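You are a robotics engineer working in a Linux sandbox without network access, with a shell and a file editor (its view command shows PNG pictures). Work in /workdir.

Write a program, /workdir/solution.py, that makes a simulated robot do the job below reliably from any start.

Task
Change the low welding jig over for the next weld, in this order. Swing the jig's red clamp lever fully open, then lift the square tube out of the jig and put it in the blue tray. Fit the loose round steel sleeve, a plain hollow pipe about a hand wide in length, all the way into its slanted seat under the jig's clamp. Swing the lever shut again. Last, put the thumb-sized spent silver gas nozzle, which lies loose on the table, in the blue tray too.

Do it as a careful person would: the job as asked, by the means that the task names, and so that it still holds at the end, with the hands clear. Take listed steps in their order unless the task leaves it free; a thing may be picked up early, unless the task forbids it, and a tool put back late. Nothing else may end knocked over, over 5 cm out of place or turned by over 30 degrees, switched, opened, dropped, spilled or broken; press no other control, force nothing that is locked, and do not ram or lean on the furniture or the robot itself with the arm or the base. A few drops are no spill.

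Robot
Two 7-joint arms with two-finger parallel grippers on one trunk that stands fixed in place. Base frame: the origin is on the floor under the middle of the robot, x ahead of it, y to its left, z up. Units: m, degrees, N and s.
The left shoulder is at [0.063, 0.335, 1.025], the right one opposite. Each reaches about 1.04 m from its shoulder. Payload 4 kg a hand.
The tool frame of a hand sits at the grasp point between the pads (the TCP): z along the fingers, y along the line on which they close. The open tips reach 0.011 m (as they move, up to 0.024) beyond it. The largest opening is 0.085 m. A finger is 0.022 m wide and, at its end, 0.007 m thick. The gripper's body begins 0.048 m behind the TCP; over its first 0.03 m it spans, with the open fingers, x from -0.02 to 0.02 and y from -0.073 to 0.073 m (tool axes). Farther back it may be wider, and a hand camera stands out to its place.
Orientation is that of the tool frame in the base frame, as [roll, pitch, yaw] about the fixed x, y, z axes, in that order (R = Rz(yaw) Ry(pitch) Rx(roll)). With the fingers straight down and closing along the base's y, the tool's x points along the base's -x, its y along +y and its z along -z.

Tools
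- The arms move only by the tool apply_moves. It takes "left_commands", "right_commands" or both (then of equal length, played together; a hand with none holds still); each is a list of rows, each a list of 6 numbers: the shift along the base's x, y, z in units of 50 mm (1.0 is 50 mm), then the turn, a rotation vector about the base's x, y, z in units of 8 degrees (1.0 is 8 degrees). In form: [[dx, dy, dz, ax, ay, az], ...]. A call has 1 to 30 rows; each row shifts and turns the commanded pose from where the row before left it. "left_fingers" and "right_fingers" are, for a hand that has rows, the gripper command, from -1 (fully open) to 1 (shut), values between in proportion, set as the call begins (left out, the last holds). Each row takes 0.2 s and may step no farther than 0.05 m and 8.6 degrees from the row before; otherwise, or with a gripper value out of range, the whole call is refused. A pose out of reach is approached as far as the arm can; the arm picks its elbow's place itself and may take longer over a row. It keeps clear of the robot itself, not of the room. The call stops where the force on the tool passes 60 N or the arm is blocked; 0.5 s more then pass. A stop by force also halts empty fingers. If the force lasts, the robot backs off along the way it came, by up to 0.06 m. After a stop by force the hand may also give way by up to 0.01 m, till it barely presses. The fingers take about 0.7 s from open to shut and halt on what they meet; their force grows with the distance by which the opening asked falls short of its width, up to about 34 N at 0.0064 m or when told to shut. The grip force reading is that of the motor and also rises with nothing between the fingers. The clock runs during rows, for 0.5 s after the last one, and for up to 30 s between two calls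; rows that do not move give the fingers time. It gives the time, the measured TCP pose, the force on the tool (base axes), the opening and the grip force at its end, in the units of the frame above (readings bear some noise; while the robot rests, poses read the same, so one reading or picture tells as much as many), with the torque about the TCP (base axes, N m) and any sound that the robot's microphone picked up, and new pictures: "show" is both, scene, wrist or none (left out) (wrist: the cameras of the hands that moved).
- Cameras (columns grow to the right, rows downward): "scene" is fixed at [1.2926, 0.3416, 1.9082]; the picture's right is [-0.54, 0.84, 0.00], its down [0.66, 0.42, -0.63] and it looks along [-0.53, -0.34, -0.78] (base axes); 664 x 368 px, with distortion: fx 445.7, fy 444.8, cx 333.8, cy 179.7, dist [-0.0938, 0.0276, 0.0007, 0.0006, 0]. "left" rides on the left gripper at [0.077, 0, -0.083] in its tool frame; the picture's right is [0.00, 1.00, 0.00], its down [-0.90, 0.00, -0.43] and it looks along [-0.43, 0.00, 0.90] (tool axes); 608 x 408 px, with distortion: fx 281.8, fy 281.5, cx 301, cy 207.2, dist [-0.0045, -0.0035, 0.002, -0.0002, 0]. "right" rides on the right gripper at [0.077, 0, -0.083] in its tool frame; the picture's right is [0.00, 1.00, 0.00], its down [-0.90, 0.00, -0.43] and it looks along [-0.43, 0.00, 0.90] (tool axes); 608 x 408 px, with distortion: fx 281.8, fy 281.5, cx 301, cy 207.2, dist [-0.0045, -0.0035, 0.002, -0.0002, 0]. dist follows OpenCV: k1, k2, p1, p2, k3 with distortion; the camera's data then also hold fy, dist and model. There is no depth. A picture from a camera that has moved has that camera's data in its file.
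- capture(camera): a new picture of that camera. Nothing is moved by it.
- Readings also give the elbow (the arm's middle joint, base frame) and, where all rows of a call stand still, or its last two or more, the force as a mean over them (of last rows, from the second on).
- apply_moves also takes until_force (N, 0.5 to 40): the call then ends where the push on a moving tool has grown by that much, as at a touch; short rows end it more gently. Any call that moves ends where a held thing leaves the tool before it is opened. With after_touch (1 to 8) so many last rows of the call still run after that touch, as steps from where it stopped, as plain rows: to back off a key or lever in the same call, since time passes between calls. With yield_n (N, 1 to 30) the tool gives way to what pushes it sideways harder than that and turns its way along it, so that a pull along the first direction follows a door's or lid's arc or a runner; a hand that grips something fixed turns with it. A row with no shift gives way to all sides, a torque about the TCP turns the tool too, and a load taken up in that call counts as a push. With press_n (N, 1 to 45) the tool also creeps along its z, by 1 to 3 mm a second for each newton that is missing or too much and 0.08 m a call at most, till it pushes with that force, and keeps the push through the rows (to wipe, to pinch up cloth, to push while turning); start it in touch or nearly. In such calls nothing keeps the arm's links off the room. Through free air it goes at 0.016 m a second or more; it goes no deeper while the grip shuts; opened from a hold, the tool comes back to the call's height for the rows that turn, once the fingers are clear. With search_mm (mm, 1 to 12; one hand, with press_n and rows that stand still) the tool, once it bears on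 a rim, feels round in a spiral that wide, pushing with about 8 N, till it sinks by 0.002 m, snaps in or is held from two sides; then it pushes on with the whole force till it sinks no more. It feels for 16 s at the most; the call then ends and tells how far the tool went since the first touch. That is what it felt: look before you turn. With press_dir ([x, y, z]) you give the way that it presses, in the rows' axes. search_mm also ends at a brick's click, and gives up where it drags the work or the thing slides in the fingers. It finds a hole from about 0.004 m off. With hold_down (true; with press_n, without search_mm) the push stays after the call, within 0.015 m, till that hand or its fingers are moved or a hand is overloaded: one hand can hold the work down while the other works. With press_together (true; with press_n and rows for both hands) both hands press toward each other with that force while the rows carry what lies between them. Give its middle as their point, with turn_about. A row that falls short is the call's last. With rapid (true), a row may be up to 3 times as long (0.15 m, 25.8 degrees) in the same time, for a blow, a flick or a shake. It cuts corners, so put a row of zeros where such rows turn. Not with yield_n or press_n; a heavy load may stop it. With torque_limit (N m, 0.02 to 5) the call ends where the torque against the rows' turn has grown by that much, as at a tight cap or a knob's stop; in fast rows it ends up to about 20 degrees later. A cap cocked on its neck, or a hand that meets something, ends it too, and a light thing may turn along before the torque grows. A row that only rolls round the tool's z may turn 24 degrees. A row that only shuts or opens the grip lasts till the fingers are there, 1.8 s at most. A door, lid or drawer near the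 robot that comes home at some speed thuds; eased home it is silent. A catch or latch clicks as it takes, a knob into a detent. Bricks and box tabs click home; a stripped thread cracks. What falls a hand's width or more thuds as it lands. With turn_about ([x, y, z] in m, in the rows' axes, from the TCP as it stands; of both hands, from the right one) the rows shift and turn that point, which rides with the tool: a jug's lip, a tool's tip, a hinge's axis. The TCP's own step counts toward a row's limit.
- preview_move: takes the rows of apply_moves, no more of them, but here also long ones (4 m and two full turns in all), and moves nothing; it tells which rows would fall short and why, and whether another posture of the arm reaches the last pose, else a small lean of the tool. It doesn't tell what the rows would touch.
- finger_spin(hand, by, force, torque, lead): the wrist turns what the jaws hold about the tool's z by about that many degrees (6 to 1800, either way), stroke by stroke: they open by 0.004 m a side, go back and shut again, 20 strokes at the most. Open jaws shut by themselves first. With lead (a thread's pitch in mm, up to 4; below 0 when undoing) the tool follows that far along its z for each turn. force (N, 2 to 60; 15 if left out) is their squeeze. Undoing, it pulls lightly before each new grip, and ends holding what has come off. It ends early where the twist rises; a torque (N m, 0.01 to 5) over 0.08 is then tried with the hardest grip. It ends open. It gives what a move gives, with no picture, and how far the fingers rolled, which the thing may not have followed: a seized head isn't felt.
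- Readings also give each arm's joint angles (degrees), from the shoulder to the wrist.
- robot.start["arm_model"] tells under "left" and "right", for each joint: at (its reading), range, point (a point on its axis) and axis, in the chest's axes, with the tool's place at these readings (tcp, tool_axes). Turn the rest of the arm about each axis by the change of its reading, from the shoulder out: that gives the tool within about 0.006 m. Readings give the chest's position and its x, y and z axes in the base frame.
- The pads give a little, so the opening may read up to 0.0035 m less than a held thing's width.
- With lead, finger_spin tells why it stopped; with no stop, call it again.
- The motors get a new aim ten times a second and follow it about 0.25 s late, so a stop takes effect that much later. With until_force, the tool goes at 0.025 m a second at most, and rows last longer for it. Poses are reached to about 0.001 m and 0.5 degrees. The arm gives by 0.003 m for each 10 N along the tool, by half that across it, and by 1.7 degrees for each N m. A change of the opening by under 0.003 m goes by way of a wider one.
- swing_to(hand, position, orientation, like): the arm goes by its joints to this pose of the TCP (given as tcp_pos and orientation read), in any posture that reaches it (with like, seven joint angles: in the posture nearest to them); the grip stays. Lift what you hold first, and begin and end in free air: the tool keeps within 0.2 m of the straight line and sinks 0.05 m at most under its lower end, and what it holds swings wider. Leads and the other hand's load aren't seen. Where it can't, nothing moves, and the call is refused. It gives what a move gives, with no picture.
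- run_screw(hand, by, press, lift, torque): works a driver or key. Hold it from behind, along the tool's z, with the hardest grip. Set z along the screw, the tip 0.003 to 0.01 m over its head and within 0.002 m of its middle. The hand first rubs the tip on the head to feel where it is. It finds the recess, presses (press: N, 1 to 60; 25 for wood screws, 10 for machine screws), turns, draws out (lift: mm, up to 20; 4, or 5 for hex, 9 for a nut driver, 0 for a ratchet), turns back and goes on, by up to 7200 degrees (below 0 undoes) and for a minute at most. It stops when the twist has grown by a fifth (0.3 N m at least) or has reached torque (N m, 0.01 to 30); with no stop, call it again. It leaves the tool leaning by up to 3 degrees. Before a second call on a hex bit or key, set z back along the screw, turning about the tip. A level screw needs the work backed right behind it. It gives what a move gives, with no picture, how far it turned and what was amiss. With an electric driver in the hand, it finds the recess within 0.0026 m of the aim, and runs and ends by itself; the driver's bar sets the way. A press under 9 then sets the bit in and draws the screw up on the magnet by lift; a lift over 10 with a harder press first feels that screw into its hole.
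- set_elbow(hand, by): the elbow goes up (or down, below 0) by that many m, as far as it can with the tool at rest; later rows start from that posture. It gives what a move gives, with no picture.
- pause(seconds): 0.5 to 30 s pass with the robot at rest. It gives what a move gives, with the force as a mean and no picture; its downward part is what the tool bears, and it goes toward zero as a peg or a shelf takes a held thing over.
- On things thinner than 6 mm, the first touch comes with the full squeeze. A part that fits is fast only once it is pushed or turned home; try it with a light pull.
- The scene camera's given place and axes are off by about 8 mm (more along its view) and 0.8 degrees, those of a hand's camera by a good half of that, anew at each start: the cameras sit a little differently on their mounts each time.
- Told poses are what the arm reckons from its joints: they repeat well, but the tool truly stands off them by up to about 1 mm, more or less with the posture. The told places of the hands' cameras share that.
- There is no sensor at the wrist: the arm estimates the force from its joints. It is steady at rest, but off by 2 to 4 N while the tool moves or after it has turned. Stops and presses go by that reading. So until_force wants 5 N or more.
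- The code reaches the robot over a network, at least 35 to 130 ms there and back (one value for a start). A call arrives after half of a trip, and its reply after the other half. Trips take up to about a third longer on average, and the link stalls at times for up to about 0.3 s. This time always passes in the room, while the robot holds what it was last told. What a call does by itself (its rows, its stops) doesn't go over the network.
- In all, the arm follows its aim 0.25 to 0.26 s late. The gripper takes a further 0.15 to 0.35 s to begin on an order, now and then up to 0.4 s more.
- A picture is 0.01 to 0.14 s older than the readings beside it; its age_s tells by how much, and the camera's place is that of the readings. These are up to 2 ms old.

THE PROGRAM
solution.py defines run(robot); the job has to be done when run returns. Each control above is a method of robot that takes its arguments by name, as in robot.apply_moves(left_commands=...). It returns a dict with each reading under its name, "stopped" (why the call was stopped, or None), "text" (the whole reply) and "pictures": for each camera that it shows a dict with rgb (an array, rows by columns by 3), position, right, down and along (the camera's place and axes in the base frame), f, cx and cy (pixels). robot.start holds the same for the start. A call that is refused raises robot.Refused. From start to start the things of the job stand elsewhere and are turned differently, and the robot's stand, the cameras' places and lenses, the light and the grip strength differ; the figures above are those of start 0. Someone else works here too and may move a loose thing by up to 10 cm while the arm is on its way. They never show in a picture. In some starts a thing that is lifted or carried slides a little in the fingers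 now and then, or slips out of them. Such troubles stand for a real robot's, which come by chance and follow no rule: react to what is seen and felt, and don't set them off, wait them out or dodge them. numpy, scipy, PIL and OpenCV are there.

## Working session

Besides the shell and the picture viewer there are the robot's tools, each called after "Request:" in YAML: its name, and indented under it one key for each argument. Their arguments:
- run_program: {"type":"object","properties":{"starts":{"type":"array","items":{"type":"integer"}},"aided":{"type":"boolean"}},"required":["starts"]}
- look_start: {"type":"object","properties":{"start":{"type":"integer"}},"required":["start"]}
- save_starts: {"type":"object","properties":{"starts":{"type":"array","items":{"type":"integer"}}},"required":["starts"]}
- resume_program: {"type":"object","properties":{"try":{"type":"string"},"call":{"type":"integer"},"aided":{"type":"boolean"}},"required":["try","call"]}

Start 0 reads:
t: 0.0
left_tcp_pos: [0.3578, 0.115, 1.1483]
left_orientation: [-179.9, -0.2, -180.0]
left_contact_force: [0.0, 0.0, 0.0]
left_torque: [0.0, 0.0, 0.0]
left_gripper_width: 0.0851
left_grip_force: 0.1
left_joint angles: [32.4, 7.4, -3.6, 79.7, 0.3, 92.9, 144.0]
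left_elbow: [0.109, 0.306, 1.4419]
right_tcp_pos: [0.362, -0.2836, 1.1526]
right_orientation: [179.9, 0.0, 179.9]
right_contact_force: [0.0, 0.0, 0.0]
right_torque: [0.0, 0.0, 0.0]
right_gripper_width: 0.0851
right_grip_force: 0.1
right_joint angles: [110.2, -24.8, 68.4, 89.6, 23.2, 99.1, 140.1]
right_elbow: [0.128, -0.487, 1.4091]
chest position: [0.0002, -0.0001, 1.0247]
chest axes: [[1.0, -0.0002, 0.0], [0.0002, 1.0, 0.0], [0.0, 0.0, 1.0]]
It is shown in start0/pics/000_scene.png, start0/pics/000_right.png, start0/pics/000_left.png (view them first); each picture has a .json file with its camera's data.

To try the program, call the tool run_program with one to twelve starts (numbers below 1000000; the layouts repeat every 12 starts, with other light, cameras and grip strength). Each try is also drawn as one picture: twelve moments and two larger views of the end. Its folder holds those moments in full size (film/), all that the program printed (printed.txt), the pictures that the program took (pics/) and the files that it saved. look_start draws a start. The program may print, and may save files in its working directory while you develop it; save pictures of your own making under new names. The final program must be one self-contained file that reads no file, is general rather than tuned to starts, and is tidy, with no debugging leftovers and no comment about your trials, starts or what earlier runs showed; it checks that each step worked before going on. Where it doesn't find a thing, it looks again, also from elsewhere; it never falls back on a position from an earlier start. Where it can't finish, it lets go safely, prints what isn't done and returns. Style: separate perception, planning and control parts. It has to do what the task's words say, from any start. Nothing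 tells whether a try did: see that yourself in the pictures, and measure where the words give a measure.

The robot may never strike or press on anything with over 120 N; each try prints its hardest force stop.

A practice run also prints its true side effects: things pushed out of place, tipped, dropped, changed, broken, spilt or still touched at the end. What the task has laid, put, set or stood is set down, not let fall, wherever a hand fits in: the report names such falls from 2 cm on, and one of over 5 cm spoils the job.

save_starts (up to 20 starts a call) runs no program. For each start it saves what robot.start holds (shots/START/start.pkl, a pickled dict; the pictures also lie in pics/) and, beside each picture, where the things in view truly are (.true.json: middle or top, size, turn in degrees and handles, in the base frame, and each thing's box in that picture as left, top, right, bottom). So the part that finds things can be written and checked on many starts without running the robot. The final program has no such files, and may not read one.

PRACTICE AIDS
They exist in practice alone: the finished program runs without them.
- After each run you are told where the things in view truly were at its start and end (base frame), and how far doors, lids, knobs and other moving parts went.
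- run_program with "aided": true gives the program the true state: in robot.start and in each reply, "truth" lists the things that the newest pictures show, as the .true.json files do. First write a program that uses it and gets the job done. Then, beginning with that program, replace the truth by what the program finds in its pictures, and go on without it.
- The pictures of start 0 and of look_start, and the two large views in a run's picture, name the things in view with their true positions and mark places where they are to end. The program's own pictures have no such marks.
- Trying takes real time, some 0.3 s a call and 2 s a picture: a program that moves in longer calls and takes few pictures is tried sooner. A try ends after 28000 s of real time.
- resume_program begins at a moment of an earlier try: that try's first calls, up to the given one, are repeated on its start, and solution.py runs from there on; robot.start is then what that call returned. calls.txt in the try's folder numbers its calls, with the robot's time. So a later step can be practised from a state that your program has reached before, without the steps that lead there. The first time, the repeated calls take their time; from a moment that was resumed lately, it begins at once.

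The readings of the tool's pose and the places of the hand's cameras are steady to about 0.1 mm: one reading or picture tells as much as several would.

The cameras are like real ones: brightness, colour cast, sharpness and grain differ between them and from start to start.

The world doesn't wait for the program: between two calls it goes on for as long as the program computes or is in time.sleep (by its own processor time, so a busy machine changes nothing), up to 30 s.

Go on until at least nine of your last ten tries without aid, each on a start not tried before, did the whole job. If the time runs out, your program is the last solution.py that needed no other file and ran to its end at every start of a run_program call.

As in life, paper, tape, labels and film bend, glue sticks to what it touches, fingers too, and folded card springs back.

```bash
cd /workdir; ls -laR . | head -50; cat start0/pics/*.json; nproc; free -g; python3 -V; pip list 2>/dev/null
```

```text
.:
total 16
drwxr-xr-x  4 agent agent 4096 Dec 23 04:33 .
drwxr-xr-x 22 root  root  4096 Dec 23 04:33 ..
drwxr-xr-x  2 agent agent 4096 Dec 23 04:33 pics
drwxr-xr-x  3 agent agent 4096 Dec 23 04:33 start0

./pics:
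total 8
drwxr-xr-x 2 agent agent 4096 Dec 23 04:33 .
drwxr-xr-x 4 agent agent 4096 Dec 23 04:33 ..

./start0:
total 12
drwxr-xr-x 3 agent agent 4096 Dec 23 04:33 .
drwxr-xr-x 4 agent agent 4096 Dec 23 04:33 ..
drwxr-xr-x 2 agent agent 4096 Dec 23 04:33 pics

./start0/pics:
total 988
drwxr-xr-x 2 agent agent   4096 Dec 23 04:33 .
drwxr-xr-x 3 agent agent   4096 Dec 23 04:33 ..
-rw-r--r-- 1 agent agent    273 Jan  1  1970 000_left.json
-rw-r--r-- 1 agent agent 315852 Jan  1  1970 000_left.png
-rw-r--r-- 1 agent agent    273 Jan  1  1970 000_right.json
-rw-r--r-- 1 agent agent 300826 Jan  1  1970 000_right.png
-rw-r--r-- 1 agent agent    276 Jan  1  1970 000_scene.json
-rw-r--r-- 1 agent agent 368546 Jan  1  1970 000_scene.png
{"position": [0.281, 0.1159, 1.2321], "right": [0.0002, 1.0, -0.0021], "down": [0.9037, 0.0008, 0.4281], "along": [0.4281, -0.002, -0.9037], "f": 281.8, "cx": 301.0, "cy": 207.2, "fy": 281.5, "dist": [-0.0045, -0.0035, 0.002, -0.0002, 0], "model": "radial", "age_s": 0.035}{"position": [0.2859, -0.284, 1.2362], "right": [0.0004, 1.0, 0.0016], "down": [0.9024, -0.001, 0.4308], "along": [0.4308, 0.0012, -0.9024], "f": 281.8, "cx": 301.0, "cy": 207.2, "fy": 281.5, "dist": [-0.0045, -0.0035, 0.002, -0.0002, 0], "model": "radial", "age_s": 0.045}{"position": [1.2926, 0.3416, 1.9082], "right": [-0.5389, 0.8423, 0.0], "down": [0.6559, 0.4196, -0.6275], "along": [-0.5286, -0.3382, -0.7786], "f": 445.7, "cx": 333.8, "cy": 179.7, "fy": 444.8, "dist": [-0.0938, 0.0276, 0.0007, 0.0006, 0], "model": "radial", "age_s": 0.113}2
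               total        used        free      shared  buff/cache   available
Mem:               3           0           3           0           0           3
Swap:              0           0           0
Python 3.13.15
```

View /workdir/start0/pics/000_scene.png

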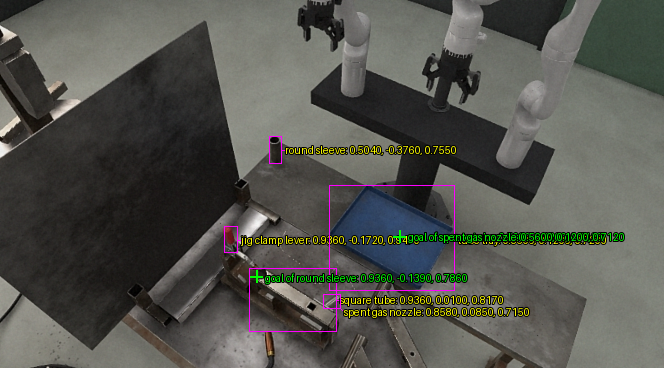

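View /workdir/start0/pics/000_right.png

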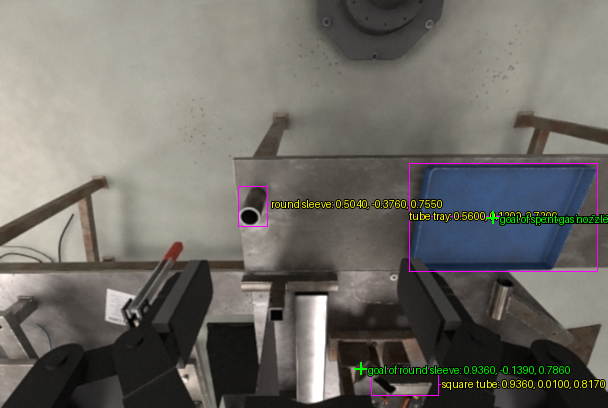

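View /workdir/start0/pics/000_left.png

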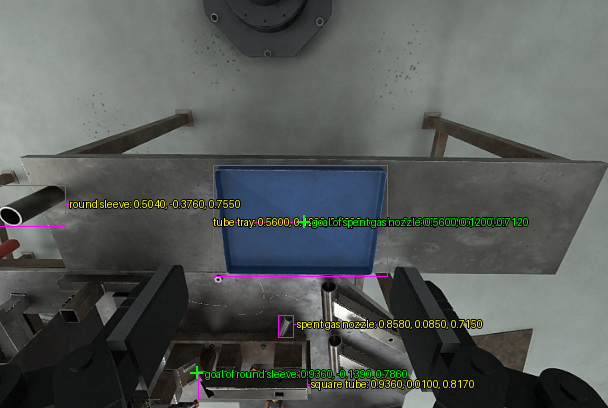

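Request:
save_starts:
  starts: [0,1,2,3,4,5,6,7,8,9,10,11,12,13,14,15,16,17,18,19]

```text
shots/0: start.pkl, pics/000_scene.true.json, pics/000_right.true.json, pics/000_left.true.json
shots/1: start.pkl, pics/000_scene.true.json, pics/000_right.true.json, pics/000_left.true.json
shots/2: start.pkl, pics/000_scene.true.json, pics/000_right.true.json, pics/000_left.true.json
shots/3: start.pkl, pics/000_scene.true.json, pics/000_right.true.json, pics/000_left.true.json
shots/4: start.pkl, pics/000_scene.true.json, pics/000_right.true.json, pics/000_left.true.json
shots/5: start.pkl, pics/000_scene.true.json, pics/000_right.true.json, pics/000_left.true.json
shots/6: start.pkl, pics/000_scene.true.json, pics/000_right.true.json, pics/000_left.true.json
shots/7: start.pkl, pics/000_scene.true.json, pics/000_right.true.json, pics/000_left.true.json
shots/8: start.pkl, pics/000_scene.true.json, pics/000_right.true.json, pics/000_left.true.json
shots/9: start.pkl, pics/000_scene.true.json, pics/000_right.true.json, pics/000_left.true.json
shots/10: start.pkl, pics/000_scene.true.json, pics/000_right.true.json, pics/000_left.true.json
shots/11: start.pkl, pics/000_scene.true.json, pics/000_right.true.json, pics/000_left.true.json
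shots/12: start.pkl, pics/000_scene.true.json, pics/000_right.true.json, pics/000_left.true.json
shots/13: start.pkl, pics/000_scene.true.json, pics/000_right.true.json, pics/000_left.true.json
shots/14: start.pkl, pics/000_scene.true.json, pics/000_right.true.json, pics/000_left.true.json
shots/15: start.pkl, pics/000_scene.true.json, pics/000_right.true.json, pics/000_left.true.json
shots/16: start.pkl, pics/000_scene.true.json, pics/000_right.true.json, pics/000_left.true.json
shots/17: start.pkl, pics/000_scene.true.json, pics/000_right.true.json, pics/000_left.true.json
shots/18: start.pkl, pics/000_scene.true.json, pics/000_right.true.json, pics/000_left.true.json
shots/19: start.pkl, pics/000_scene.true.json, pics/000_right.true.json, pics/000_left.true.json
```

```bash
cd /workdir; ls shots/0/pics; cat shots/0/pics/000_scene.true.json; echo; python3 -c "
import pickle
s=pickle.load(open('shots/0/start.pkl','rb'))
for k,v in s.items():
    if k=='pictures':
        for c,p in v.items(): print(c,{a:(b if a!='rgb' else b.shape) for a,b in p.items()})
    else: print(k,':',v)
"; python3 -c "
import numpy, scipy, cv2, PIL; print(numpy.__version__, scipy.__version__, cv2.__version__, PIL.__version__)"; python3 -c "import matplotlib"; python3 -c "import torch"; python3 -c "import sklearn"; which gcc g++ cc
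```

```text
000_left.json
000_left.png
000_left.true.json
000_right.json
000_right.png
000_right.true.json
000_scene.json
000_scene.png
000_scene.true.json
{"time_s": 0.0, "things": [{"name": "jig clamp lever", "centre": [0.936, -0.172, 0.947], "handles": [[0.936, -0.172, 0.955]], "moves": "turns", "axis": [1.0, 0.0, 0.0], "pivot": [0.936, -0.172, 0.897], "now": -0.0, "shut_open": [0.0, 55.0], "box": [224, 226, 237, 252]}, {"name": "square tube", "centre": [0.936, 0.01, 0.817], "size": [0.257, 0.04, 0.04], "yaw": -90.0, "tilt": 0, "foot_top_z": [0.797, 0.837], "box": [249, 268, 336, 331]}, {"name": "tube tray", "centre": [0.56, 0.12, 0.72], "size": [0.32, 0.24, 0.03], "yaw": -90.0, "tilt": 0, "foot_top_z": [0.705, 0.735], "box": [329, 185, 454, 290]}, {"name": "round sleeve", "centre": [0.504, -0.376, 0.755], "size": [0.037, 0.037, 0.1], "yaw": 29.0, "tilt": 0, "foot_top_z": [0.705, 0.805], "box": [269, 136, 281, 163]}, {"name": "sleeve seat", "top": [0.936, -0.139, 0.786], "size": [0.041, 0.041], "yaw": -90.0}, {"name": "spent gas nozzle", "centre": [0.858, 0.085, 0.715], "size": [0.022, 0.022, 0.056], "yaw": -109.0, "tilt": 90, "foot_top_z": [0.701, 0.73], "box": [323, 294, 340, 308]}]}
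stopped : None
text : t: 0.0
left_tcp_pos: [0.3578, 0.115, 1.1483]
left_orientation: [-179.9, -0.2, -180.0]
left_contact_force: [0.0, 0.0, 0.0]
left_torque: [0.0, 0.0, 0.0]
left_gripper_width: 0.0851
left_grip_force: 0.1
left_joint angles: [32.4, 7.4, -3.6, 79.7, 0.3, 92.9, 144.0]
left_elbow: [0.109, 0.306, 1.4419]
right_tcp_pos: [0.362, -0.2836, 1.1526]
right_orientation: [179.9, 0.0, 179.9]
right_contact_force: [0.0, 0.0, 0.0]
right_torque: [0.0, 0.0, 0.0]
right_gripper_width: 0.0851
right_grip_force: 0.1
right_joint angles: [110.2, -24.8, 68.4, 89.6, 23.2, 99.1, 140.1]
right_elbow: [0.128, -0.487, 1.4091]
chest position: [0.0002, -0.0001, 1.0247]
chest axes: [[1.0, -0.0002, 0.0], [0.0002, 1.0, 0.0], [0.0, 0.0, 1.0]]
t : 0.0
left_tcp_pos : [0.3578, 0.115, 1.1483]
left_orientation : [-179.9, -0.2, -180.0]
left_contact_force : [0.0, 0.0, 0.0]
left_torque : [0.0, 0.0, 0.0]
left_gripper_width : 0.0851
left_grip_force : 0.1
left_joint angles : [32.4, 7.4, -3.6, 79.7, 0.3, 92.9, 144.0]
left_elbow : [0.109, 0.306, 1.4419]
right_tcp_pos : [0.362, -0.2836, 1.1526]
right_orientation : [179.9, 0.0, 179.9]
right_contact_force : [0.0, 0.0, 0.0]
right_torque : [0.0, 0.0, 0.0]
right_gripper_width : 0.0851
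right_grip_force : 0.1
right_joint angles : [110.2, -24.8, 68.4, 89.6, 23.2, 99.1, 140.1]
right_elbow : [0.128, -0.487, 1.4091]
chest position : [0.0002, -0.0001, 1.0247]
chest axes : [[1.0, -0.0002, 0.0], [0.0002, 1.0, 0.0], [0.0, 0.0, 1.0]]
scene {'position': array([1.2926, 0.3416, 1.9082]), 'right': array([-0.5389,  0.8423,  0.    ]), 'down': array([ 0.6559,  0.4196, -0.6275]), 'along': array([-0.5286, -0.3382, -0.7786]), 'f': 445.7, 'cx': 333.8, 'cy': 179.7, 'fy': 444.8, 'dist': array([-0.0938,  0.0276,  0.0007,  0.0006,  0.    ]), 'model': 'radial', 'age_s': 0.113, 'rgb': (368, 664, 3)}
right {'position': array([ 0.2859, -0.284 ,  1.2362]), 'right': array([4.0e-04, 1.0e+00, 1.6e-03]), 'down': array([ 0.9024, -0.001 ,  0.4308]), 'along': array([ 0.4308,  0.0012, -0.9024]), 'f': 281.8, 'cx': 301.0, 'cy': 207.2, 'fy': 281.5, 'dist': array([-0.0045, -0.0035,  0.002 , -0.0002,  0.    ]), 'model': 'radial', 'age_s': 0.045, 'rgb': (408, 608, 3)}
left {'position': array([0.281 , 0.1159, 1.2321]), 'right': array([ 2.0e-04,  1.0e+00, -2.1e-03]), 'down': array([9.037e-01, 8.000e-04, 4.281e-01]), 'along': array([ 0.4281, -0.002 , -0.9037]), 'f': 281.8, 'cx': 301.0, 'cy': 207.2, 'fy': 281.5, 'dist': array([-0.0045, -0.0035,  0.002 , -0.0002,  0.    ]), 'model': 'radial', 'age_s': 0.035, 'rgb': (408, 608, 3)}
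arm_model : {'left': {'at': [32.38, 7.44, -3.65, 79.72, 0.3, 92.93, 144.05], 'range': [[-175.0, 175.0], [-126.0, 126.0], [-175.0, 175.0], [2.0, 145.0], [-175.0, 175.0], [-117.0, 117.0], [-175.0, 175.0]], 'point': [[0.06, 0.33, -0.1284], [0.0629, 0.3345, 0.0], [0.0893, 0.3253, 0.2086], [0.1086, 0.3056, 0.4173], [0.2733, 0.1781, 0.4277], [0.3588, 0.1158, 0.433], [0.3582, 0.1154, 0.2655]], 'axis': [[0.0, 0.0, -1.0], [0.5356, 0.8445, 0.0], [0.1094, -0.0694, 0.9916], [0.5877, 0.809, -0.0082], [0.8083, -0.5867, 0.0498], [0.5876, 0.8092, -0.0031], [-0.0028, -0.0017, -1.0]], 'slides': [False, False, False, False, False, False, False], 'tcp': [0.3578, 0.1152, 0.1235], 'tool_axes': [[-1.0, 0.0006, 0.0028], [0.0005, 1.0, -0.0017], [-0.0028, -0.0017, -1.0]]}, 'right': {'at': [110.22, -24.77, 68.45, 89.58, 23.17, 99.14, 140.15], 'range': [[-175.0, 175.0], [-126.0, 126.0], [-175.0, 175.0], [2.0, 145.0], [-175.0, 175.0], [-117.0, 117.0], [-175.0, 175.0]], 'point': [[0.06, -0.33, -0.1284], [0.065, -0.3281, 0.0], [0.1015, -0.4087, 0.191], [0.1279, -0.4871, 0.3845], [0.2819, -0.3512, 0.4205], [0.3622, -0.2842, 0.4375], [0.3621, -0.2837, 0.27]], 'axis': [[0.0, 0.0, 1.0], [-0.9384, -0.3457, 0.0], [-0.1448, 0.3932, -0.908], [-0.6366, 0.6655, 0.3897], [-0.7585, -0.6316, -0.1605], [-0.6401, 0.7683, 0.0014], [-0.0004, -0.0022, 1.0]], 'slides': [False, False, False, False, False, False, False], 'tcp': [0.3622, -0.2834, 0.128], 'tool_axes': [[-1.0, 0.0009, -0.0004], [0.0009, 1.0, 0.0022], [0.0004, 0.0022, -1.0]]}}
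2.3.5 1.16.1 4.12.0 12.3.0Traceback (most recent call last):
  File "<string>", line 1, in <module>
    import matplotlib
ModuleNotFoundError: No module named 'matplotlib'
Traceback (most recent call last):
  File "<string>", line 1, in <module>
    import torch
ModuleNotFoundError: No module named 'torch'
Traceback (most recent call last):
  File "<string>", line 1, in <module>
    import sklearn
ModuleNotFoundError: No module named 'sklearn'
which: no gcc in (/usr/local/sbin:/usr/local/bin:/usr/sbin:/usr/bin:/sbin:/bin)
which: no g++ in (/usr/local/sbin:/usr/local/bin:/usr/sbin:/usr/bin:/sbin:/bin)
which: no cc in (/usr/local/sbin:/usr/local/bin:/usr/sbin:/usr/bin:/sbin:/bin)
```

```bash
cd /workdir; python3 -c "
import json,pickle
for s in range(20):
    T={}
    for c in ['scene','left','right']:
        for t in json.load(open(f'shots/{s}/pics/000_{c}.true.json'))['things']:
            T.setdefault(t['name'],t)
    st=pickle.load(open(f'shots/{s}/start.pkl','rb'))
    print('---',s, st['pictures']['scene']['position'], st['pictures']['scene']['along'], st['pictures']['scene']['f'],st['pictures']['scene']['rgb'].shape,st['pictures']['left']['f'],st['pictures']['left']['rgb'].shape, st['left_tcp_pos'],st['right_tcp_pos'], st['chest position'])
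    for n,t in T.items():
        print('  ',{k:v for k,v in t.items() if k not in('box','moves')})
"

```

```text
--- 0 [1.2926 0.3416 1.9082] [-0.5286 -0.3382 -0.7786] 445.7 (368, 664, 3) 281.8 (408, 608, 3) [0.3578, 0.115, 1.1483] [0.362, -0.2836, 1.1526] [0.0002, -0.0001, 1.0247]
   {'name': 'jig clamp lever', 'centre': [0.936, -0.172, 0.947], 'handles': [[0.936, -0.172, 0.955]], 'axis': [1.0, 0.0, 0.0], 'pivot': [0.936, -0.172, 0.897], 'now': -0.0, 'shut_open': [0.0, 55.0]}
   {'name': 'square tube', 'centre': [0.936, 0.01, 0.817], 'size': [0.257, 0.04, 0.04], 'yaw': -90.0, 'tilt': 0, 'foot_top_z': [0.797, 0.837]}
   {'name': 'tube tray', 'centre': [0.56, 0.12, 0.72], 'size': [0.32, 0.24, 0.03], 'yaw': -90.0, 'tilt': 0, 'foot_top_z': [0.705, 0.735]}
   {'name': 'round sleeve', 'centre': [0.504, -0.376, 0.755], 'size': [0.037, 0.037, 0.1], 'yaw': 29.0, 'tilt': 0, 'foot_top_z': [0.705, 0.805]}
   {'name': 'sleeve seat', 'top': [0.936, -0.139, 0.786], 'size': [0.041, 0.041], 'yaw': -90.0}
   {'name': 'spent gas nozzle', 'centre': [0.858, 0.085, 0.715], 'size': [0.022, 0.022, 0.056], 'yaw': -109.0, 'tilt': 90, 'foot_top_z': [0.701, 0.73]}
--- 1 [ 1.1048 -0.0166  1.5891] [-0.6447  0.0391 -0.7635] 457.9 (368, 664, 3) 281.8 (408, 608, 3) [0.4355, 0.1488, 1.1042] [0.431, -0.1602, 1.1019] [-0.0, 0.0, 1.0247]
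   {'name': 'jig clamp lever', 'centre': [0.736, -0.072, 0.947], 'handles': [[0.736, -0.072, 0.955]], 'axis': [1.0, 0.0, 0.0], 'pivot': [0.736, -0.072, 0.897], 'now': -0.0, 'shut_open': [0.0, 55.0]}
   {'name': 'square tube', 'centre': [0.736, 0.111, 0.817], 'size': [0.257, 0.04, 0.04], 'yaw': -90.0, 'tilt': 0, 'foot_top_z': [0.797, 0.837]}
   {'name': 'tube tray', 'centre': [0.324, 0.304, 0.72], 'size': [0.32, 0.24, 0.03], 'yaw': -95.0, 'tilt': 0, 'foot_top_z': [0.705, 0.735]}
   {'name': 'round sleeve', 'centre': [0.439, -0.273, 0.755], 'size': [0.037, 0.037, 0.1], 'yaw': -22.0, 'tilt': 0, 'foot_top_z': [0.705, 0.805]}
   {'name': 'sleeve seat', 'top': [0.736, -0.039, 0.786], 'size': [0.041, 0.041], 'yaw': -90.0}
   {'name': 'spent gas nozzle', 'centre': [0.658, 0.185, 0.715], 'size': [0.022, 0.022, 0.056], 'yaw': -109.0, 'tilt': 90, 'foot_top_z': [0.701, 0.73]}
   {'name': 'right spatter screen', 'centre': [0.816, -0.214, 1.041], 'size': [0.626, 0.222, 0.672], 'yaw': 180.0, 'tilt': 0, 'foot_top_z': [0.705, 1.377]}
   {'name': 'jig clamp arm', 'centre': [0.736, -0.034, 0.873], 'axis': [1.0, 0.0, 0.0], 'pivot': [0.736, -0.064, 0.878], 'now': 0.0, 'shut_open': [-1.0, 97.0]}
   {'name': 'nut', 'centre': [0.514, 0.032, 0.709], 'size': [0.017, 0.02, 0.008], 'yaw': -80.0, 'tilt': 0, 'foot_top_z': [0.705, 0.713]}
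   {'name': 'wire offcut', 'centre': [0.572, 0.182, 0.707], 'size': [0.077, 0.023, 0.006], 'yaw': -90.0, 'tilt': 0, 'foot_top_z': [0.704, 0.71]}
--- 2 [0.4594 0.6941 1.5951] [ 0.0967 -0.6879 -0.7194] 348.5 (368, 664, 3) 281.8 (408, 608, 3) [0.4306, 0.16, 1.1241] [0.3499, -0.1392, 1.1746] [-0.0001, 0.0, 1.0249]
   {'name': 'jig clamp lever', 'centre': [0.886, -0.122, 0.947], 'handles': [[0.886, -0.122, 0.955]], 'axis': [1.0, 0.0, 0.0], 'pivot': [0.886, -0.122, 0.897], 'now': -0.0, 'shut_open': [0.0, 55.0]}
   {'name': 'square tube', 'centre': [0.886, 0.06, 0.817], 'size': [0.257, 0.04, 0.04], 'yaw': -90.0, 'tilt': 0, 'foot_top_z': [0.797, 0.837]}
   {'name': 'tube tray', 'centre': [0.51, 0.17, 0.72], 'size': [0.32, 0.24, 0.03], 'yaw': -90.0, 'tilt': 0, 'foot_top_z': [0.705, 0.735]}
   {'name': 'round sleeve', 'centre': [0.592, -0.074, 0.755], 'size': [0.037, 0.037, 0.1], 'yaw': -102.0, 'tilt': 0, 'foot_top_z': [0.705, 0.805]}
   {'name': 'sleeve seat', 'top': [0.886, -0.089, 0.786], 'size': [0.041, 0.041], 'yaw': -90.0}
   {'name': 'spent gas nozzle', 'centre': [0.808, 0.135, 0.715], 'size': [0.022, 0.022, 0.056], 'yaw': -109.0, 'tilt': 90, 'foot_top_z': [0.701, 0.73]}
--- 3 [ 1.2515 -0.1697  1.4894] [-0.6958  0.2094 -0.6871] 388.3 (368, 664, 3) 281.8 (408, 608, 3) [0.4475, 0.1041, 1.0648] [0.4269, -0.1712, 1.144] [-0.0001, 0.0, 1.0247]
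   {'name': 'jig clamp lever', 'centre': [0.886, -0.122, 0.947], 'handles': [[0.886, -0.122, 0.955]], 'axis': [1.0, 0.0, 0.0], 'pivot': [0.886, -0.122, 0.897], 'now': -0.0, 'shut_open': [0.0, 55.0]}
   {'name': 'square tube', 'centre': [0.886, 0.06, 0.817], 'size': [0.257, 0.04, 0.04], 'yaw': -90.0, 'tilt': 0, 'foot_top_z': [0.797, 0.837]}
   {'name': 'tube tray', 'centre': [0.484, 0.205, 0.72], 'size': [0.32, 0.24, 0.03], 'yaw': -95.0, 'tilt': 0, 'foot_top_z': [0.705, 0.735]}
   {'name': 'round sleeve', 'centre': [0.482, -0.193, 0.755], 'size': [0.037, 0.037, 0.1], 'yaw': 37.0, 'tilt': 0, 'foot_top_z': [0.705, 0.805]}
   {'name': 'sleeve seat', 'top': [0.886, -0.089, 0.786], 'size': [0.041, 0.041], 'yaw': -90.0}
   {'name': 'spent gas nozzle', 'centre': [0.808, 0.135, 0.715], 'size': [0.022, 0.022, 0.056], 'yaw': -109.0, 'tilt': 90, 'foot_top_z': [0.701, 0.73]}
   {'name': 'nut', 'centre': [0.664, -0.018, 0.709], 'size': [0.017, 0.02, 0.008], 'yaw': -80.0, 'tilt': 0, 'foot_top_z': [0.705, 0.713]}
--- 4 [1.2355 0.6501 1.7895] [-0.5313 -0.474  -0.7022] 463.6 (368, 664, 3) 281.8 (408, 608, 3) [0.4223, 0.1822, 1.1039] [0.4191, -0.1888, 1.0917] [0.0001, 0.0, 1.0246]
   {'name': 'jig clamp lever', 'centre': [0.836, -0.072, 0.947], 'handles': [[0.836, -0.072, 0.955]], 'axis': [1.0, 0.0, 0.0], 'pivot': [0.836, -0.072, 0.897], 'now': -0.0, 'shut_open': [0.0, 55.0]}
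   {'name': 'square tube', 'centre': [0.836, 0.11, 0.817], 'size': [0.257, 0.04, 0.04], 'yaw': -90.0, 'tilt': 0, 'foot_top_z': [0.797, 0.837]}
   {'name': 'tube tray', 'centre': [0.439, 0.198, 0.72], 'size': [0.32, 0.24, 0.03], 'yaw': 82.0, 'tilt': 0, 'foot_top_z': [0.705, 0.735]}
   {'name': 'round sleeve', 'centre': [0.452, -0.057, 0.755], 'size': [0.037, 0.037, 0.1], 'yaw': 117.0, 'tilt': 0, 'foot_top_z': [0.705, 0.805]}
   {'name': 'sleeve seat', 'top': [0.836, -0.039, 0.786], 'size': [0.041, 0.041], 'yaw': -90.0}
   {'name': 'spent gas nozzle', 'centre': [0.758, 0.185, 0.715], 'size': [0.022, 0.022, 0.056], 'yaw': -109.0, 'tilt': 90, 'foot_top_z': [0.701, 0.73]}
--- 5 [0.3606 0.6524 1.5004] [ 0.1816 -0.7326 -0.656 ] 326.6 (368, 664, 3) 281.8 (408, 608, 3) [0.4473, 0.1075, 1.107] [0.401, -0.2249, 1.1252] [0.0, 0.0002, 1.0248]
   {'name': 'jig clamp lever', 'centre': [0.886, -0.172, 0.947], 'handles': [[0.886, -0.172, 0.955]], 'axis': [1.0, 0.0, 0.0], 'pivot': [0.886, -0.172, 0.897], 'now': -0.0, 'shut_open': [0.0, 55.0]}
   {'name': 'square tube', 'centre': [0.886, 0.011, 0.817], 'size': [0.257, 0.04, 0.04], 'yaw': -90.0, 'tilt': 0, 'foot_top_z': [0.797, 0.837]}
   {'name': 'tube tray', 'centre': [0.51, 0.12, 0.72], 'size': [0.32, 0.24, 0.03], 'yaw': -90.0, 'tilt': 0, 'foot_top_z': [0.705, 0.735]}
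   {'name': 'round sleeve', 'centre': [0.417, -0.329, 0.755], 'size': [0.037, 0.037, 0.1], 'yaw': 5.0, 'tilt': 0, 'foot_top_z': [0.705, 0.805]}
   {'name': 'sleeve seat', 'top': [0.886, -0.139, 0.786], 'size': [0.041, 0.041], 'yaw': -90.0}
   {'name': 'spent gas nozzle', 'centre': [0.808, 0.085, 0.715], 'size': [0.022, 0.022, 0.056], 'yaw': -109.0, 'tilt': 90, 'foot_top_z': [0.701, 0.73]}
--- 6 [0.4818 0.6498 1.5404] [ 0.0196 -0.7217 -0.6919] 348.4 (368, 664, 3) 281.8 (408, 608, 3) [0.4488, 0.1001, 1.1214] [0.3903, -0.2426, 1.1853] [-0.0001, 0.0, 1.0246]
   {'name': 'jig clamp lever', 'centre': [0.836, -0.172, 0.947], 'handles': [[0.836, -0.172, 0.955]], 'axis': [1.0, 0.0, 0.0], 'pivot': [0.836, -0.172, 0.897], 'now': -0.0, 'shut_open': [0.0, 55.0]}
   {'name': 'square tube', 'centre': [0.836, 0.01, 0.817], 'size': [0.257, 0.04, 0.04], 'yaw': -90.0, 'tilt': 0, 'foot_top_z': [0.797, 0.837]}
   {'name': 'tube tray', 'centre': [0.46, 0.12, 0.72], 'size': [0.32, 0.24, 0.03], 'yaw': -90.0, 'tilt': 0, 'foot_top_z': [0.705, 0.735]}
   {'name': 'round sleeve', 'centre': [0.565, -0.256, 0.755], 'size': [0.037, 0.037, 0.1], 'yaw': 62.0, 'tilt': 0, 'foot_top_z': [0.705, 0.805]}
   {'name': 'sleeve seat', 'top': [0.836, -0.139, 0.786], 'size': [0.041, 0.041], 'yaw': -90.0}
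   {'name': 'spent gas nozzle', 'centre': [0.758, 0.085, 0.715], 'size': [0.022, 0.022, 0.056], 'yaw': -109.0, 'tilt': 90, 'foot_top_z': [0.701, 0.73]}
--- 7 [ 1.3358 -0.3273  1.8261] [-0.6053  0.27   -0.7488] 463.6 (368, 664, 3) 281.8 (408, 608, 3) [0.43, 0.1628, 1.128] [0.4214, -0.185, 1.1245] [0.0, 0.0001, 1.025]
   {'name': 'jig clamp lever', 'centre': [0.836, -0.122, 0.947], 'handles': [[0.836, -0.122, 0.955]], 'axis': [1.0, 0.0, 0.0], 'pivot': [0.836, -0.122, 0.897], 'now': -0.0, 'shut_open': [0.0, 55.0]}
   {'name': 'square tube', 'centre': [0.836, 0.06, 0.817], 'size': [0.257, 0.04, 0.04], 'yaw': -90.0, 'tilt': 0, 'foot_top_z': [0.797, 0.837]}
   {'name': 'tube tray', 'centre': [0.458, 0.258, 0.72], 'size': [0.32, 0.24, 0.03], 'yaw': 93.0, 'tilt': 0, 'foot_top_z': [0.705, 0.735]}
   {'name': 'round sleeve', 'centre': [0.474, -0.048, 0.755], 'size': [0.037, 0.037, 0.1], 'yaw': -27.0, 'tilt': 0, 'foot_top_z': [0.705, 0.805]}
   {'name': 'sleeve seat', 'top': [0.836, -0.089, 0.786], 'size': [0.041, 0.041], 'yaw': -90.0}
   {'name': 'spent gas nozzle', 'centre': [0.758, 0.135, 0.715], 'size': [0.022, 0.022, 0.056], 'yaw': -109.0, 'tilt': 90, 'foot_top_z': [0.701, 0.73]}
--- 8 [1.1763 0.408  1.9278] [-0.568  -0.2577 -0.7817] 463.6 (368, 664, 3) 281.8 (408, 608, 3) [0.4324, 0.1569, 1.1211] [0.3414, -0.1593, 1.1792] [0.0, 0.0, 1.0249]
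   {'name': 'jig clamp lever', 'centre': [0.736, -0.072, 0.947], 'handles': [[0.736, -0.072, 0.955]], 'axis': [1.0, 0.0, 0.0], 'pivot': [0.736, -0.072, 0.897], 'now': -0.0, 'shut_open': [0.0, 55.0]}
   {'name': 'square tube', 'centre': [0.736, 0.11, 0.817], 'size': [0.257, 0.04, 0.04], 'yaw': -90.0, 'tilt': 0, 'foot_top_z': [0.797, 0.837]}
   {'name': 'tube tray', 'centre': [0.317, 0.292, 0.72], 'size': [0.32, 0.24, 0.03], 'yaw': -92.0, 'tilt': 0, 'foot_top_z': [0.705, 0.735]}
   {'name': 'round sleeve', 'centre': [0.362, -0.255, 0.755], 'size': [0.037, 0.037, 0.1], 'yaw': 46.0, 'tilt': 0, 'foot_top_z': [0.705, 0.805]}
   {'name': 'sleeve seat', 'top': [0.736, -0.039, 0.786], 'size': [0.041, 0.041], 'yaw': -90.0}
   {'name': 'spent gas nozzle', 'centre': [0.658, 0.185, 0.715], 'size': [0.022, 0.022, 0.056], 'yaw': -109.0, 'tilt': 90, 'foot_top_z': [0.701, 0.73]}
   {'name': 'jig clamp arm', 'centre': [0.736, -0.035, 0.873], 'axis': [1.0, 0.0, 0.0], 'pivot': [0.736, -0.064, 0.878], 'now': 0.0, 'shut_open': [-1.0, 97.0]}
   {'name': 'wire offcut', 'centre': [0.572, 0.182, 0.707], 'size': [0.077, 0.023, 0.006], 'yaw': -90.0, 'tilt': 0, 'foot_top_z': [0.704, 0.71]}
   {'name': 'nut', 'centre': [0.514, 0.032, 0.709], 'size': [0.017, 0.02, 0.008], 'yaw': -80.0, 'tilt': 0, 'foot_top_z': [0.705, 0.713]}
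--- 9 [1.0651 0.1601 1.632 ] [-0.5142 -0.2572 -0.8182] 405.3 (368, 664, 3) 281.8 (408, 608, 3) [0.3702, 0.0676, 1.1425] [0.4933, -0.3712, 1.0863] [-0.0001, -0.0001, 1.0248]
   {'name': 'jig clamp lever', 'centre': [0.836, -0.172, 0.947], 'handles': [[0.836, -0.172, 0.955]], 'axis': [1.0, 0.0, 0.0], 'pivot': [0.836, -0.172, 0.897], 'now': -0.0, 'shut_open': [0.0, 55.0]}
   {'name': 'square tube', 'centre': [0.836, 0.01, 0.817], 'size': [0.257, 0.04, 0.04], 'yaw': -90.0, 'tilt': 0, 'foot_top_z': [0.797, 0.837]}
   {'name': 'tube tray', 'centre': [0.46, 0.12, 0.72], 'size': [0.32, 0.24, 0.03], 'yaw': -90.0, 'tilt': 0, 'foot_top_z': [0.705, 0.735]}
   {'name': 'round sleeve', 'centre': [0.498, -0.309, 0.755], 'size': [0.037, 0.037, 0.1], 'yaw': -46.0, 'tilt': 0, 'foot_top_z': [0.705, 0.805]}
   {'name': 'sleeve seat', 'top': [0.836, -0.139, 0.786], 'size': [0.041, 0.041], 'yaw': -90.0}
   {'name': 'spent gas nozzle', 'centre': [0.758, 0.085, 0.715], 'size': [0.022, 0.022, 0.056], 'yaw': -109.0, 'tilt': 90, 'foot_top_z': [0.701, 0.73]}
   {'name': 'right spatter screen', 'centre': [0.916, -0.314, 1.041], 'size': [0.626, 0.222, 0.672], 'yaw': 180.0, 'tilt': 0, 'foot_top_z': [0.705, 1.377]}
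   {'name': 'side clamp ram', 'centre': [0.746, -0.6, 0.837], 'axis': [1.0, 0.0, 0.0], 'now': -0.0, 'shut_open': [-0.001, 0.051]}
--- 10 [1.1109 0.3886 1.5347] [-0.5848 -0.403  -0.704 ] 381.6 (368, 664, 3) 281.8 (408, 608, 3) [0.4147, 0.1992, 1.1216] [0.4242, -0.1773, 1.1265] [-0.0, -0.0, 1.0248]
   {'name': 'jig clamp lever', 'centre': [0.836, -0.072, 0.947], 'handles': [[0.836, -0.072, 0.955]], 'axis': [1.0, 0.0, 0.0], 'pivot': [0.836, -0.072, 0.897], 'now': -0.0, 'shut_open': [0.0, 55.0]}
   {'name': 'square tube', 'centre': [0.836, 0.11, 0.817], 'size': [0.257, 0.04, 0.04], 'yaw': -90.0, 'tilt': 0, 'foot_top_z': [0.797, 0.837]}
   {'name': 'tube tray', 'centre': [0.46, 0.22, 0.72], 'size': [0.32, 0.24, 0.03], 'yaw': -90.0, 'tilt': 0, 'foot_top_z': [0.705, 0.735]}
   {'name': 'round sleeve', 'centre': [0.451, -0.26, 0.755], 'size': [0.037, 0.037, 0.1], 'yaw': -28.0, 'tilt': 0, 'foot_top_z': [0.705, 0.805]}
   {'name': 'sleeve seat', 'top': [0.836, -0.039, 0.786], 'size': [0.041, 0.041], 'yaw': -90.0}
   {'name': 'spent gas nozzle', 'centre': [0.758, 0.185, 0.715], 'size': [0.022, 0.022, 0.056], 'yaw': -109.0, 'tilt': 90, 'foot_top_z': [0.701, 0.73]}
--- 11 [1.1346 0.293  1.5008] [-0.6391 -0.3998 -0.657 ] 459.0 (368, 664, 3) 281.8 (408, 608, 3) [0.541, 0.052, 1.0965] [0.4508, -0.3037, 1.0923] [0.0, -0.0001, 1.0248]
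   {'name': 'jig clamp lever', 'centre': [0.786, -0.222, 0.947], 'handles': [[0.786, -0.222, 0.955]], 'axis': [1.0, 0.0, 0.0], 'pivot': [0.786, -0.222, 0.897], 'now': -0.0, 'shut_open': [0.0, 55.0]}
   {'name': 'square tube', 'centre': [0.786, -0.04, 0.817], 'size': [0.257, 0.04, 0.04], 'yaw': -90.0, 'tilt': 0, 'foot_top_z': [0.797, 0.837]}
   {'name': 'tube tray', 'centre': [0.382, 0.128, 0.72], 'size': [0.32, 0.24, 0.03], 'yaw': -85.0, 'tilt': 0, 'foot_top_z': [0.705, 0.735]}
   {'name': 'round sleeve', 'centre': [0.316, -0.252, 0.755], 'size': [0.037, 0.037, 0.1], 'yaw': 120.0, 'tilt': 0, 'foot_top_z': [0.705, 0.805]}
   {'name': 'sleeve seat', 'top': [0.786, -0.189, 0.786], 'size': [0.041, 0.041], 'yaw': -90.0}
   {'name': 'spent gas nozzle', 'centre': [0.708, 0.035, 0.715], 'size': [0.022, 0.022, 0.056], 'yaw': -109.0, 'tilt': 90, 'foot_top_z': [0.701, 0.73]}
   {'name': 'wire offcut', 'centre': [0.622, 0.032, 0.707], 'size': [0.077, 0.023, 0.006], 'yaw': -90.0, 'tilt': 0, 'foot_top_z': [0.704, 0.71]}
   {'name': 'jig clamp arm', 'centre': [0.786, -0.185, 0.873], 'axis': [1.0, 0.0, 0.0], 'pivot': [0.786, -0.214, 0.878], 'now': 0.0, 'shut_open': [-1.0, 97.0]}
   {'name': 'right spatter screen', 'centre': [0.866, -0.364, 1.041], 'size': [0.626, 0.222, 0.672], 'yaw': 180.0, 'tilt': 0, 'foot_top_z': [0.705, 1.377]}
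   {'name': 'nut', 'centre': [0.564, -0.118, 0.709], 'size': [0.017, 0.02, 0.008], 'yaw': -80.0, 'tilt': 0, 'foot_top_z': [0.705, 0.713]}
   {'name': 'welded bracket', 'centre': [0.677, 0.224, 0.725], 'size': [0.291, 0.1, 0.04], 'yaw': -125.0, 'tilt': 0, 'foot_top_z': [0.705, 0.745]}
--- 12 [0.495  0.6759 1.4427] [ 0.1184 -0.7774 -0.6178] 324.8 (368, 664, 3) 281.8 (408, 608, 3) [0.436, 0.1455, 1.1225] [0.387, -0.2489, 1.1643] [-0.0, -0.0001, 1.0248]
   {'name': 'jig clamp lever', 'centre': [0.936, -0.172, 0.947], 'handles': [[0.936, -0.172, 0.955]], 'axis': [1.0, 0.0, 0.0], 'pivot': [0.936, -0.172, 0.897], 'now': -0.0, 'shut_open': [0.0, 55.0]}
   {'name': 'square tube', 'centre': [0.936, 0.011, 0.817], 'size': [0.257, 0.04, 0.04], 'yaw': -90.0, 'tilt': 0, 'foot_top_z': [0.797, 0.837]}
   {'name': 'tube tray', 'centre': [0.56, 0.12, 0.72], 'size': [0.32, 0.24, 0.03], 'yaw': -90.0, 'tilt': 0, 'foot_top_z': [0.705, 0.735]}
   {'name': 'round sleeve', 'centre': [0.504, -0.376, 0.755], 'size': [0.037, 0.037, 0.1], 'yaw': 29.0, 'tilt': 0, 'foot_top_z': [0.705, 0.805]}
   {'name': 'sleeve seat', 'top': [0.936, -0.139, 0.786], 'size': [0.041, 0.041], 'yaw': -90.0}
   {'name': 'spent gas nozzle', 'centre': [0.858, 0.085, 0.715], 'size': [0.022, 0.022, 0.056], 'yaw': -109.0, 'tilt': 90, 'foot_top_z': [0.701, 0.73]}
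--- 13 [1.0756 0.2529 1.6072] [-0.6386 -0.2023 -0.7425] 429.6 (368, 664, 3) 281.8 (408, 608, 3) [0.4134, 0.2009, 1.1014] [0.4144, -0.2, 1.1625] [0.0, 0.0001, 1.0249]
   {'name': 'jig clamp lever', 'centre': [0.736, -0.072, 0.947], 'handles': [[0.736, -0.072, 0.955]], 'axis': [1.0, 0.0, 0.0], 'pivot': [0.736, -0.072, 0.897], 'now': -0.0, 'shut_open': [0.0, 55.0]}
   {'name': 'square tube', 'centre': [0.736, 0.111, 0.817], 'size': [0.257, 0.04, 0.04], 'yaw': -90.0, 'tilt': 0, 'foot_top_z': [0.797, 0.837]}
   {'name': 'tube tray', 'centre': [0.324, 0.304, 0.72], 'size': [0.32, 0.24, 0.03], 'yaw': -95.0, 'tilt': 0, 'foot_top_z': [0.705, 0.735]}
   {'name': 'round sleeve', 'centre': [0.439, -0.273, 0.755], 'size': [0.037, 0.037, 0.1], 'yaw': -22.0, 'tilt': 0, 'foot_top_z': [0.705, 0.805]}
   {'name': 'sleeve seat', 'top': [0.736, -0.039, 0.786], 'size': [0.041, 0.041], 'yaw': -90.0}
   {'name': 'spent gas nozzle', 'centre': [0.658, 0.185, 0.715], 'size': [0.022, 0.022, 0.056], 'yaw': -109.0, 'tilt': 90, 'foot_top_z': [0.701, 0.73]}
   {'name': 'wire offcut', 'centre': [0.572, 0.182, 0.707], 'size': [0.077, 0.023, 0.006], 'yaw': -90.0, 'tilt': 0, 'foot_top_z': [0.704, 0.71]}
   {'name': 'right spatter screen', 'centre': [0.816, -0.214, 1.041], 'size': [0.626, 0.222, 0.672], 'yaw': 180.0, 'tilt': 0, 'foot_top_z': [0.705, 1.377]}
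   {'name': 'nut', 'centre': [0.514, 0.032, 0.709], 'size': [0.017, 0.02, 0.008], 'yaw': -80.0, 'tilt': 0, 'foot_top_z': [0.705, 0.713]}
--- 14 [0.2389 0.7131 1.4791] [ 0.3538 -0.7047 -0.615 ] 328.9 (368, 664, 3) 281.8 (408, 608, 3) [0.3531, 0.1314, 1.1678] [0.3338, -0.1723, 1.1808] [-0.0, 0.0001, 1.0248]
   {'name': 'jig clamp lever', 'centre': [0.886, -0.122, 0.947], 'handles': [[0.886, -0.122, 0.955]], 'axis': [1.0, 0.0, 0.0], 'pivot': [0.886, -0.122, 0.897], 'now': -0.0, 'shut_open': [0.0, 55.0]}
   {'name': 'square tube', 'centre': [0.886, 0.06, 0.817], 'size': [0.257, 0.04, 0.04], 'yaw': -90.0, 'tilt': 0, 'foot_top_z': [0.797, 0.837]}
   {'name': 'tube tray', 'centre': [0.51, 0.17, 0.72], 'size': [0.32, 0.24, 0.03], 'yaw': -90.0, 'tilt': 0, 'foot_top_z': [0.705, 0.735]}
   {'name': 'round sleeve', 'centre': [0.592, -0.074, 0.755], 'size': [0.037, 0.037, 0.1], 'yaw': -102.0, 'tilt': 0, 'foot_top_z': [0.705, 0.805]}
   {'name': 'sleeve seat', 'top': [0.886, -0.089, 0.786], 'size': [0.041, 0.041], 'yaw': -90.0}
   {'name': 'spent gas nozzle', 'centre': [0.808, 0.135, 0.715], 'size': [0.022, 0.022, 0.056], 'yaw': -109.0, 'tilt': 90, 'foot_top_z': [0.701, 0.73]}
--- 15 [1.1727 0.4994 1.4748] [-0.5965 -0.5242 -0.6078] 419.1 (368, 664, 3) 281.8 (408, 608, 3) [0.3496, 0.1373, 1.1755] [0.4167, -0.1964, 1.1006] [0.0001, -0.0001, 1.0249]
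   {'name': 'jig clamp lever', 'centre': [0.886, -0.122, 0.947], 'handles': [[0.886, -0.122, 0.955]], 'axis': [1.0, 0.0, 0.0], 'pivot': [0.886, -0.122, 0.897], 'now': -0.0, 'shut_open': [0.0, 55.0]}
   {'name': 'square tube', 'centre': [0.886, 0.061, 0.817], 'size': [0.257, 0.04, 0.04], 'yaw': -90.0, 'tilt': 0, 'foot_top_z': [0.797, 0.837]}
   {'name': 'tube tray', 'centre': [0.484, 0.205, 0.72], 'size': [0.32, 0.24, 0.03], 'yaw': -95.0, 'tilt': 0, 'foot_top_z': [0.705, 0.735]}
   {'name': 'round sleeve', 'centre': [0.482, -0.193, 0.755], 'size': [0.037, 0.037, 0.1], 'yaw': 37.0, 'tilt': 0, 'foot_top_z': [0.705, 0.805]}
   {'name': 'sleeve seat', 'top': [0.886, -0.089, 0.786], 'size': [0.041, 0.041], 'yaw': -90.0}
   {'name': 'spent gas nozzle', 'centre': [0.808, 0.135, 0.715], 'size': [0.022, 0.022, 0.056], 'yaw': -109.0, 'tilt': 90, 'foot_top_z': [0.701, 0.73]}
--- 16 [0.4197 0.8638 1.4142] [ 0.0797 -0.8297 -0.5525] 355.6 (368, 664, 3) 281.8 (408, 608, 3) [0.3492, 0.1409, 1.1824] [0.4338, -0.154, 1.1327] [0.0, -0.0001, 1.0249]
   {'name': 'jig clamp lever', 'centre': [0.836, -0.072, 0.947], 'handles': [[0.836, -0.072, 0.955]], 'axis': [1.0, 0.0, 0.0], 'pivot': [0.836, -0.072, 0.897], 'now': -0.0, 'shut_open': [0.0, 55.0]}
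   {'name': 'square tube', 'centre': [0.836, 0.11, 0.817], 'size': [0.257, 0.04, 0.04], 'yaw': -90.0, 'tilt': 0, 'foot_top_z': [0.797, 0.837]}
   {'name': 'tube tray', 'centre': [0.439, 0.198, 0.72], 'size': [0.32, 0.24, 0.03], 'yaw': 82.0, 'tilt': 0, 'foot_top_z': [0.705, 0.735]}
   {'name': 'round sleeve', 'centre': [0.452, -0.057, 0.755], 'size': [0.037, 0.037, 0.1], 'yaw': 117.0, 'tilt': 0, 'foot_top_z': [0.705, 0.805]}
   {'name': 'sleeve seat', 'top': [0.836, -0.039, 0.786], 'size': [0.041, 0.041], 'yaw': -90.0}
   {'name': 'spent gas nozzle', 'centre': [0.758, 0.185, 0.715], 'size': [0.022, 0.022, 0.056], 'yaw': -109.0, 'tilt': 90, 'foot_top_z': [0.701, 0.73]}
--- 17 [ 1.4105 -0.0049  1.8422] [-0.662  -0.0296 -0.7489] 463.6 (368, 664, 3) 281.8 (408, 608, 3) [0.3712, 0.0636, 1.1678] [0.3612, -0.2842, 1.1422] [0.0001, 0.0001, 1.0248]
   {'name': 'jig clamp lever', 'centre': [0.886, -0.172, 0.947], 'handles': [[0.886, -0.172, 0.955]], 'axis': [1.0, 0.0, 0.0], 'pivot': [0.886, -0.172, 0.897], 'now': -0.0, 'shut_open': [0.0, 55.0]}
   {'name': 'square tube', 'centre': [0.886, 0.01, 0.817], 'size': [0.257, 0.04, 0.04], 'yaw': -90.0, 'tilt': 0, 'foot_top_z': [0.797, 0.837]}
   {'name': 'tube tray', 'centre': [0.51, 0.12, 0.72], 'size': [0.32, 0.24, 0.03], 'yaw': -90.0, 'tilt': 0, 'foot_top_z': [0.705, 0.735]}
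   {'name': 'round sleeve', 'centre': [0.417, -0.329, 0.755], 'size': [0.037, 0.037, 0.1], 'yaw': 5.0, 'tilt': 0, 'foot_top_z': [0.705, 0.805]}
   {'name': 'sleeve seat', 'top': [0.886, -0.139, 0.786], 'size': [0.041, 0.041], 'yaw': -90.0}
   {'name': 'spent gas nozzle', 'centre': [0.808, 0.085, 0.715], 'size': [0.022, 0.022, 0.056], 'yaw': -109.0, 'tilt': 90, 'foot_top_z': [0.701, 0.73]}
--- 18 [1.5076 0.9738 1.819 ] [-0.576  -0.6109 -0.5431] 463.6 (368, 664, 3) 281.8 (408, 608, 3) [0.3646, 0.0922, 1.1671] [0.3865, -0.2496, 1.1238] [-0.0002, -0.0, 1.0247]
   {'name': 'jig clamp lever', 'centre': [0.836, -0.172, 0.947], 'handles': [[0.836, -0.172, 0.955]], 'axis': [1.0, 0.0, 0.0], 'pivot': [0.836, -0.172, 0.897], 'now': -0.0, 'shut_open': [0.0, 55.0]}
   {'name': 'square tube', 'centre': [0.836, 0.01, 0.817], 'size': [0.257, 0.04, 0.04], 'yaw': -90.0, 'tilt': 0, 'foot_top_z': [0.797, 0.837]}
   {'name': 'tube tray', 'centre': [0.46, 0.12, 0.72], 'size': [0.32, 0.24, 0.03], 'yaw': -90.0, 'tilt': 0, 'foot_top_z': [0.705, 0.735]}
   {'name': 'round sleeve', 'centre': [0.565, -0.256, 0.755], 'size': [0.037, 0.037, 0.1], 'yaw': 62.0, 'tilt': 0, 'foot_top_z': [0.705, 0.805]}
   {'name': 'sleeve seat', 'top': [0.836, -0.139, 0.786], 'size': [0.041, 0.041], 'yaw': -90.0}
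   {'name': 'spent gas nozzle', 'centre': [0.758, 0.085, 0.715], 'size': [0.022, 0.022, 0.056], 'yaw': -109.0, 'tilt': 90, 'foot_top_z': [0.701, 0.73]}
--- 19 [1.3758 0.7993 1.5683] [-0.644  -0.5809 -0.4978] 463.6 (368, 664, 3) 281.8 (408, 608, 3) [0.417, 0.1945, 1.0925] [0.4034, -0.2215, 1.1378] [-0.0001, -0.0001, 1.0249]
   {'name': 'jig clamp lever', 'centre': [0.836, -0.122, 0.947], 'handles': [[0.836, -0.122, 0.955]], 'axis': [1.0, 0.0, 0.0], 'pivot': [0.836, -0.122, 0.897], 'now': -0.0, 'shut_open': [0.0, 55.0]}
   {'name': 'square tube', 'centre': [0.836, 0.06, 0.817], 'size': [0.257, 0.04, 0.04], 'yaw': -90.0, 'tilt': 0, 'foot_top_z': [0.797, 0.837]}
   {'name': 'tube tray', 'centre': [0.458, 0.258, 0.72], 'size': [0.32, 0.24, 0.03], 'yaw': 93.0, 'tilt': 0, 'foot_top_z': [0.705, 0.735]}
   {'name': 'round sleeve', 'centre': [0.474, -0.048, 0.755], 'size': [0.037, 0.037, 0.1], 'yaw': -27.0, 'tilt': 0, 'foot_top_z': [0.705, 0.805]}
   {'name': 'sleeve seat', 'top': [0.836, -0.089, 0.786], 'size': [0.041, 0.041], 'yaw': -90.0}
   {'name': 'spent gas nozzle', 'centre': [0.758, 0.135, 0.715], 'size': [0.022, 0.022, 0.056], 'yaw': -109.0, 'tilt': 90, 'foot_top_z': [0.701, 0.73]}
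```

```bash
cd /workdir; mkdir -p viz; python3 -c "
import pickle,numpy as np
from PIL import Image
for k,ss in enumerate([range(0,6),range(6,12)]):
    ims=[Image.fromarray(pickle.load(open(f'shots/{s}/start.pkl','rb'))['pictures']['scene']['rgb']) for s in ss]
    W=max(i.width for i in ims);H=max(i.height for i in ims)
    M=Image.new('RGB',(W*2,H*3))
    for j,i in enumerate(ims): M.paste(i,((j%2)*W,(j//2)*H))
    M.save(f'viz/scenes{k}.png')
i=Image.fromarray(pickle.load(open(f'shots/0/start.pkl','rb'))['pictures']['scene']['rgb'])
i.crop((180,190,420,368)).resize((1440,1068),Image.BICUBIC).save('viz/z.png')
"

```

```text
(no output)
```

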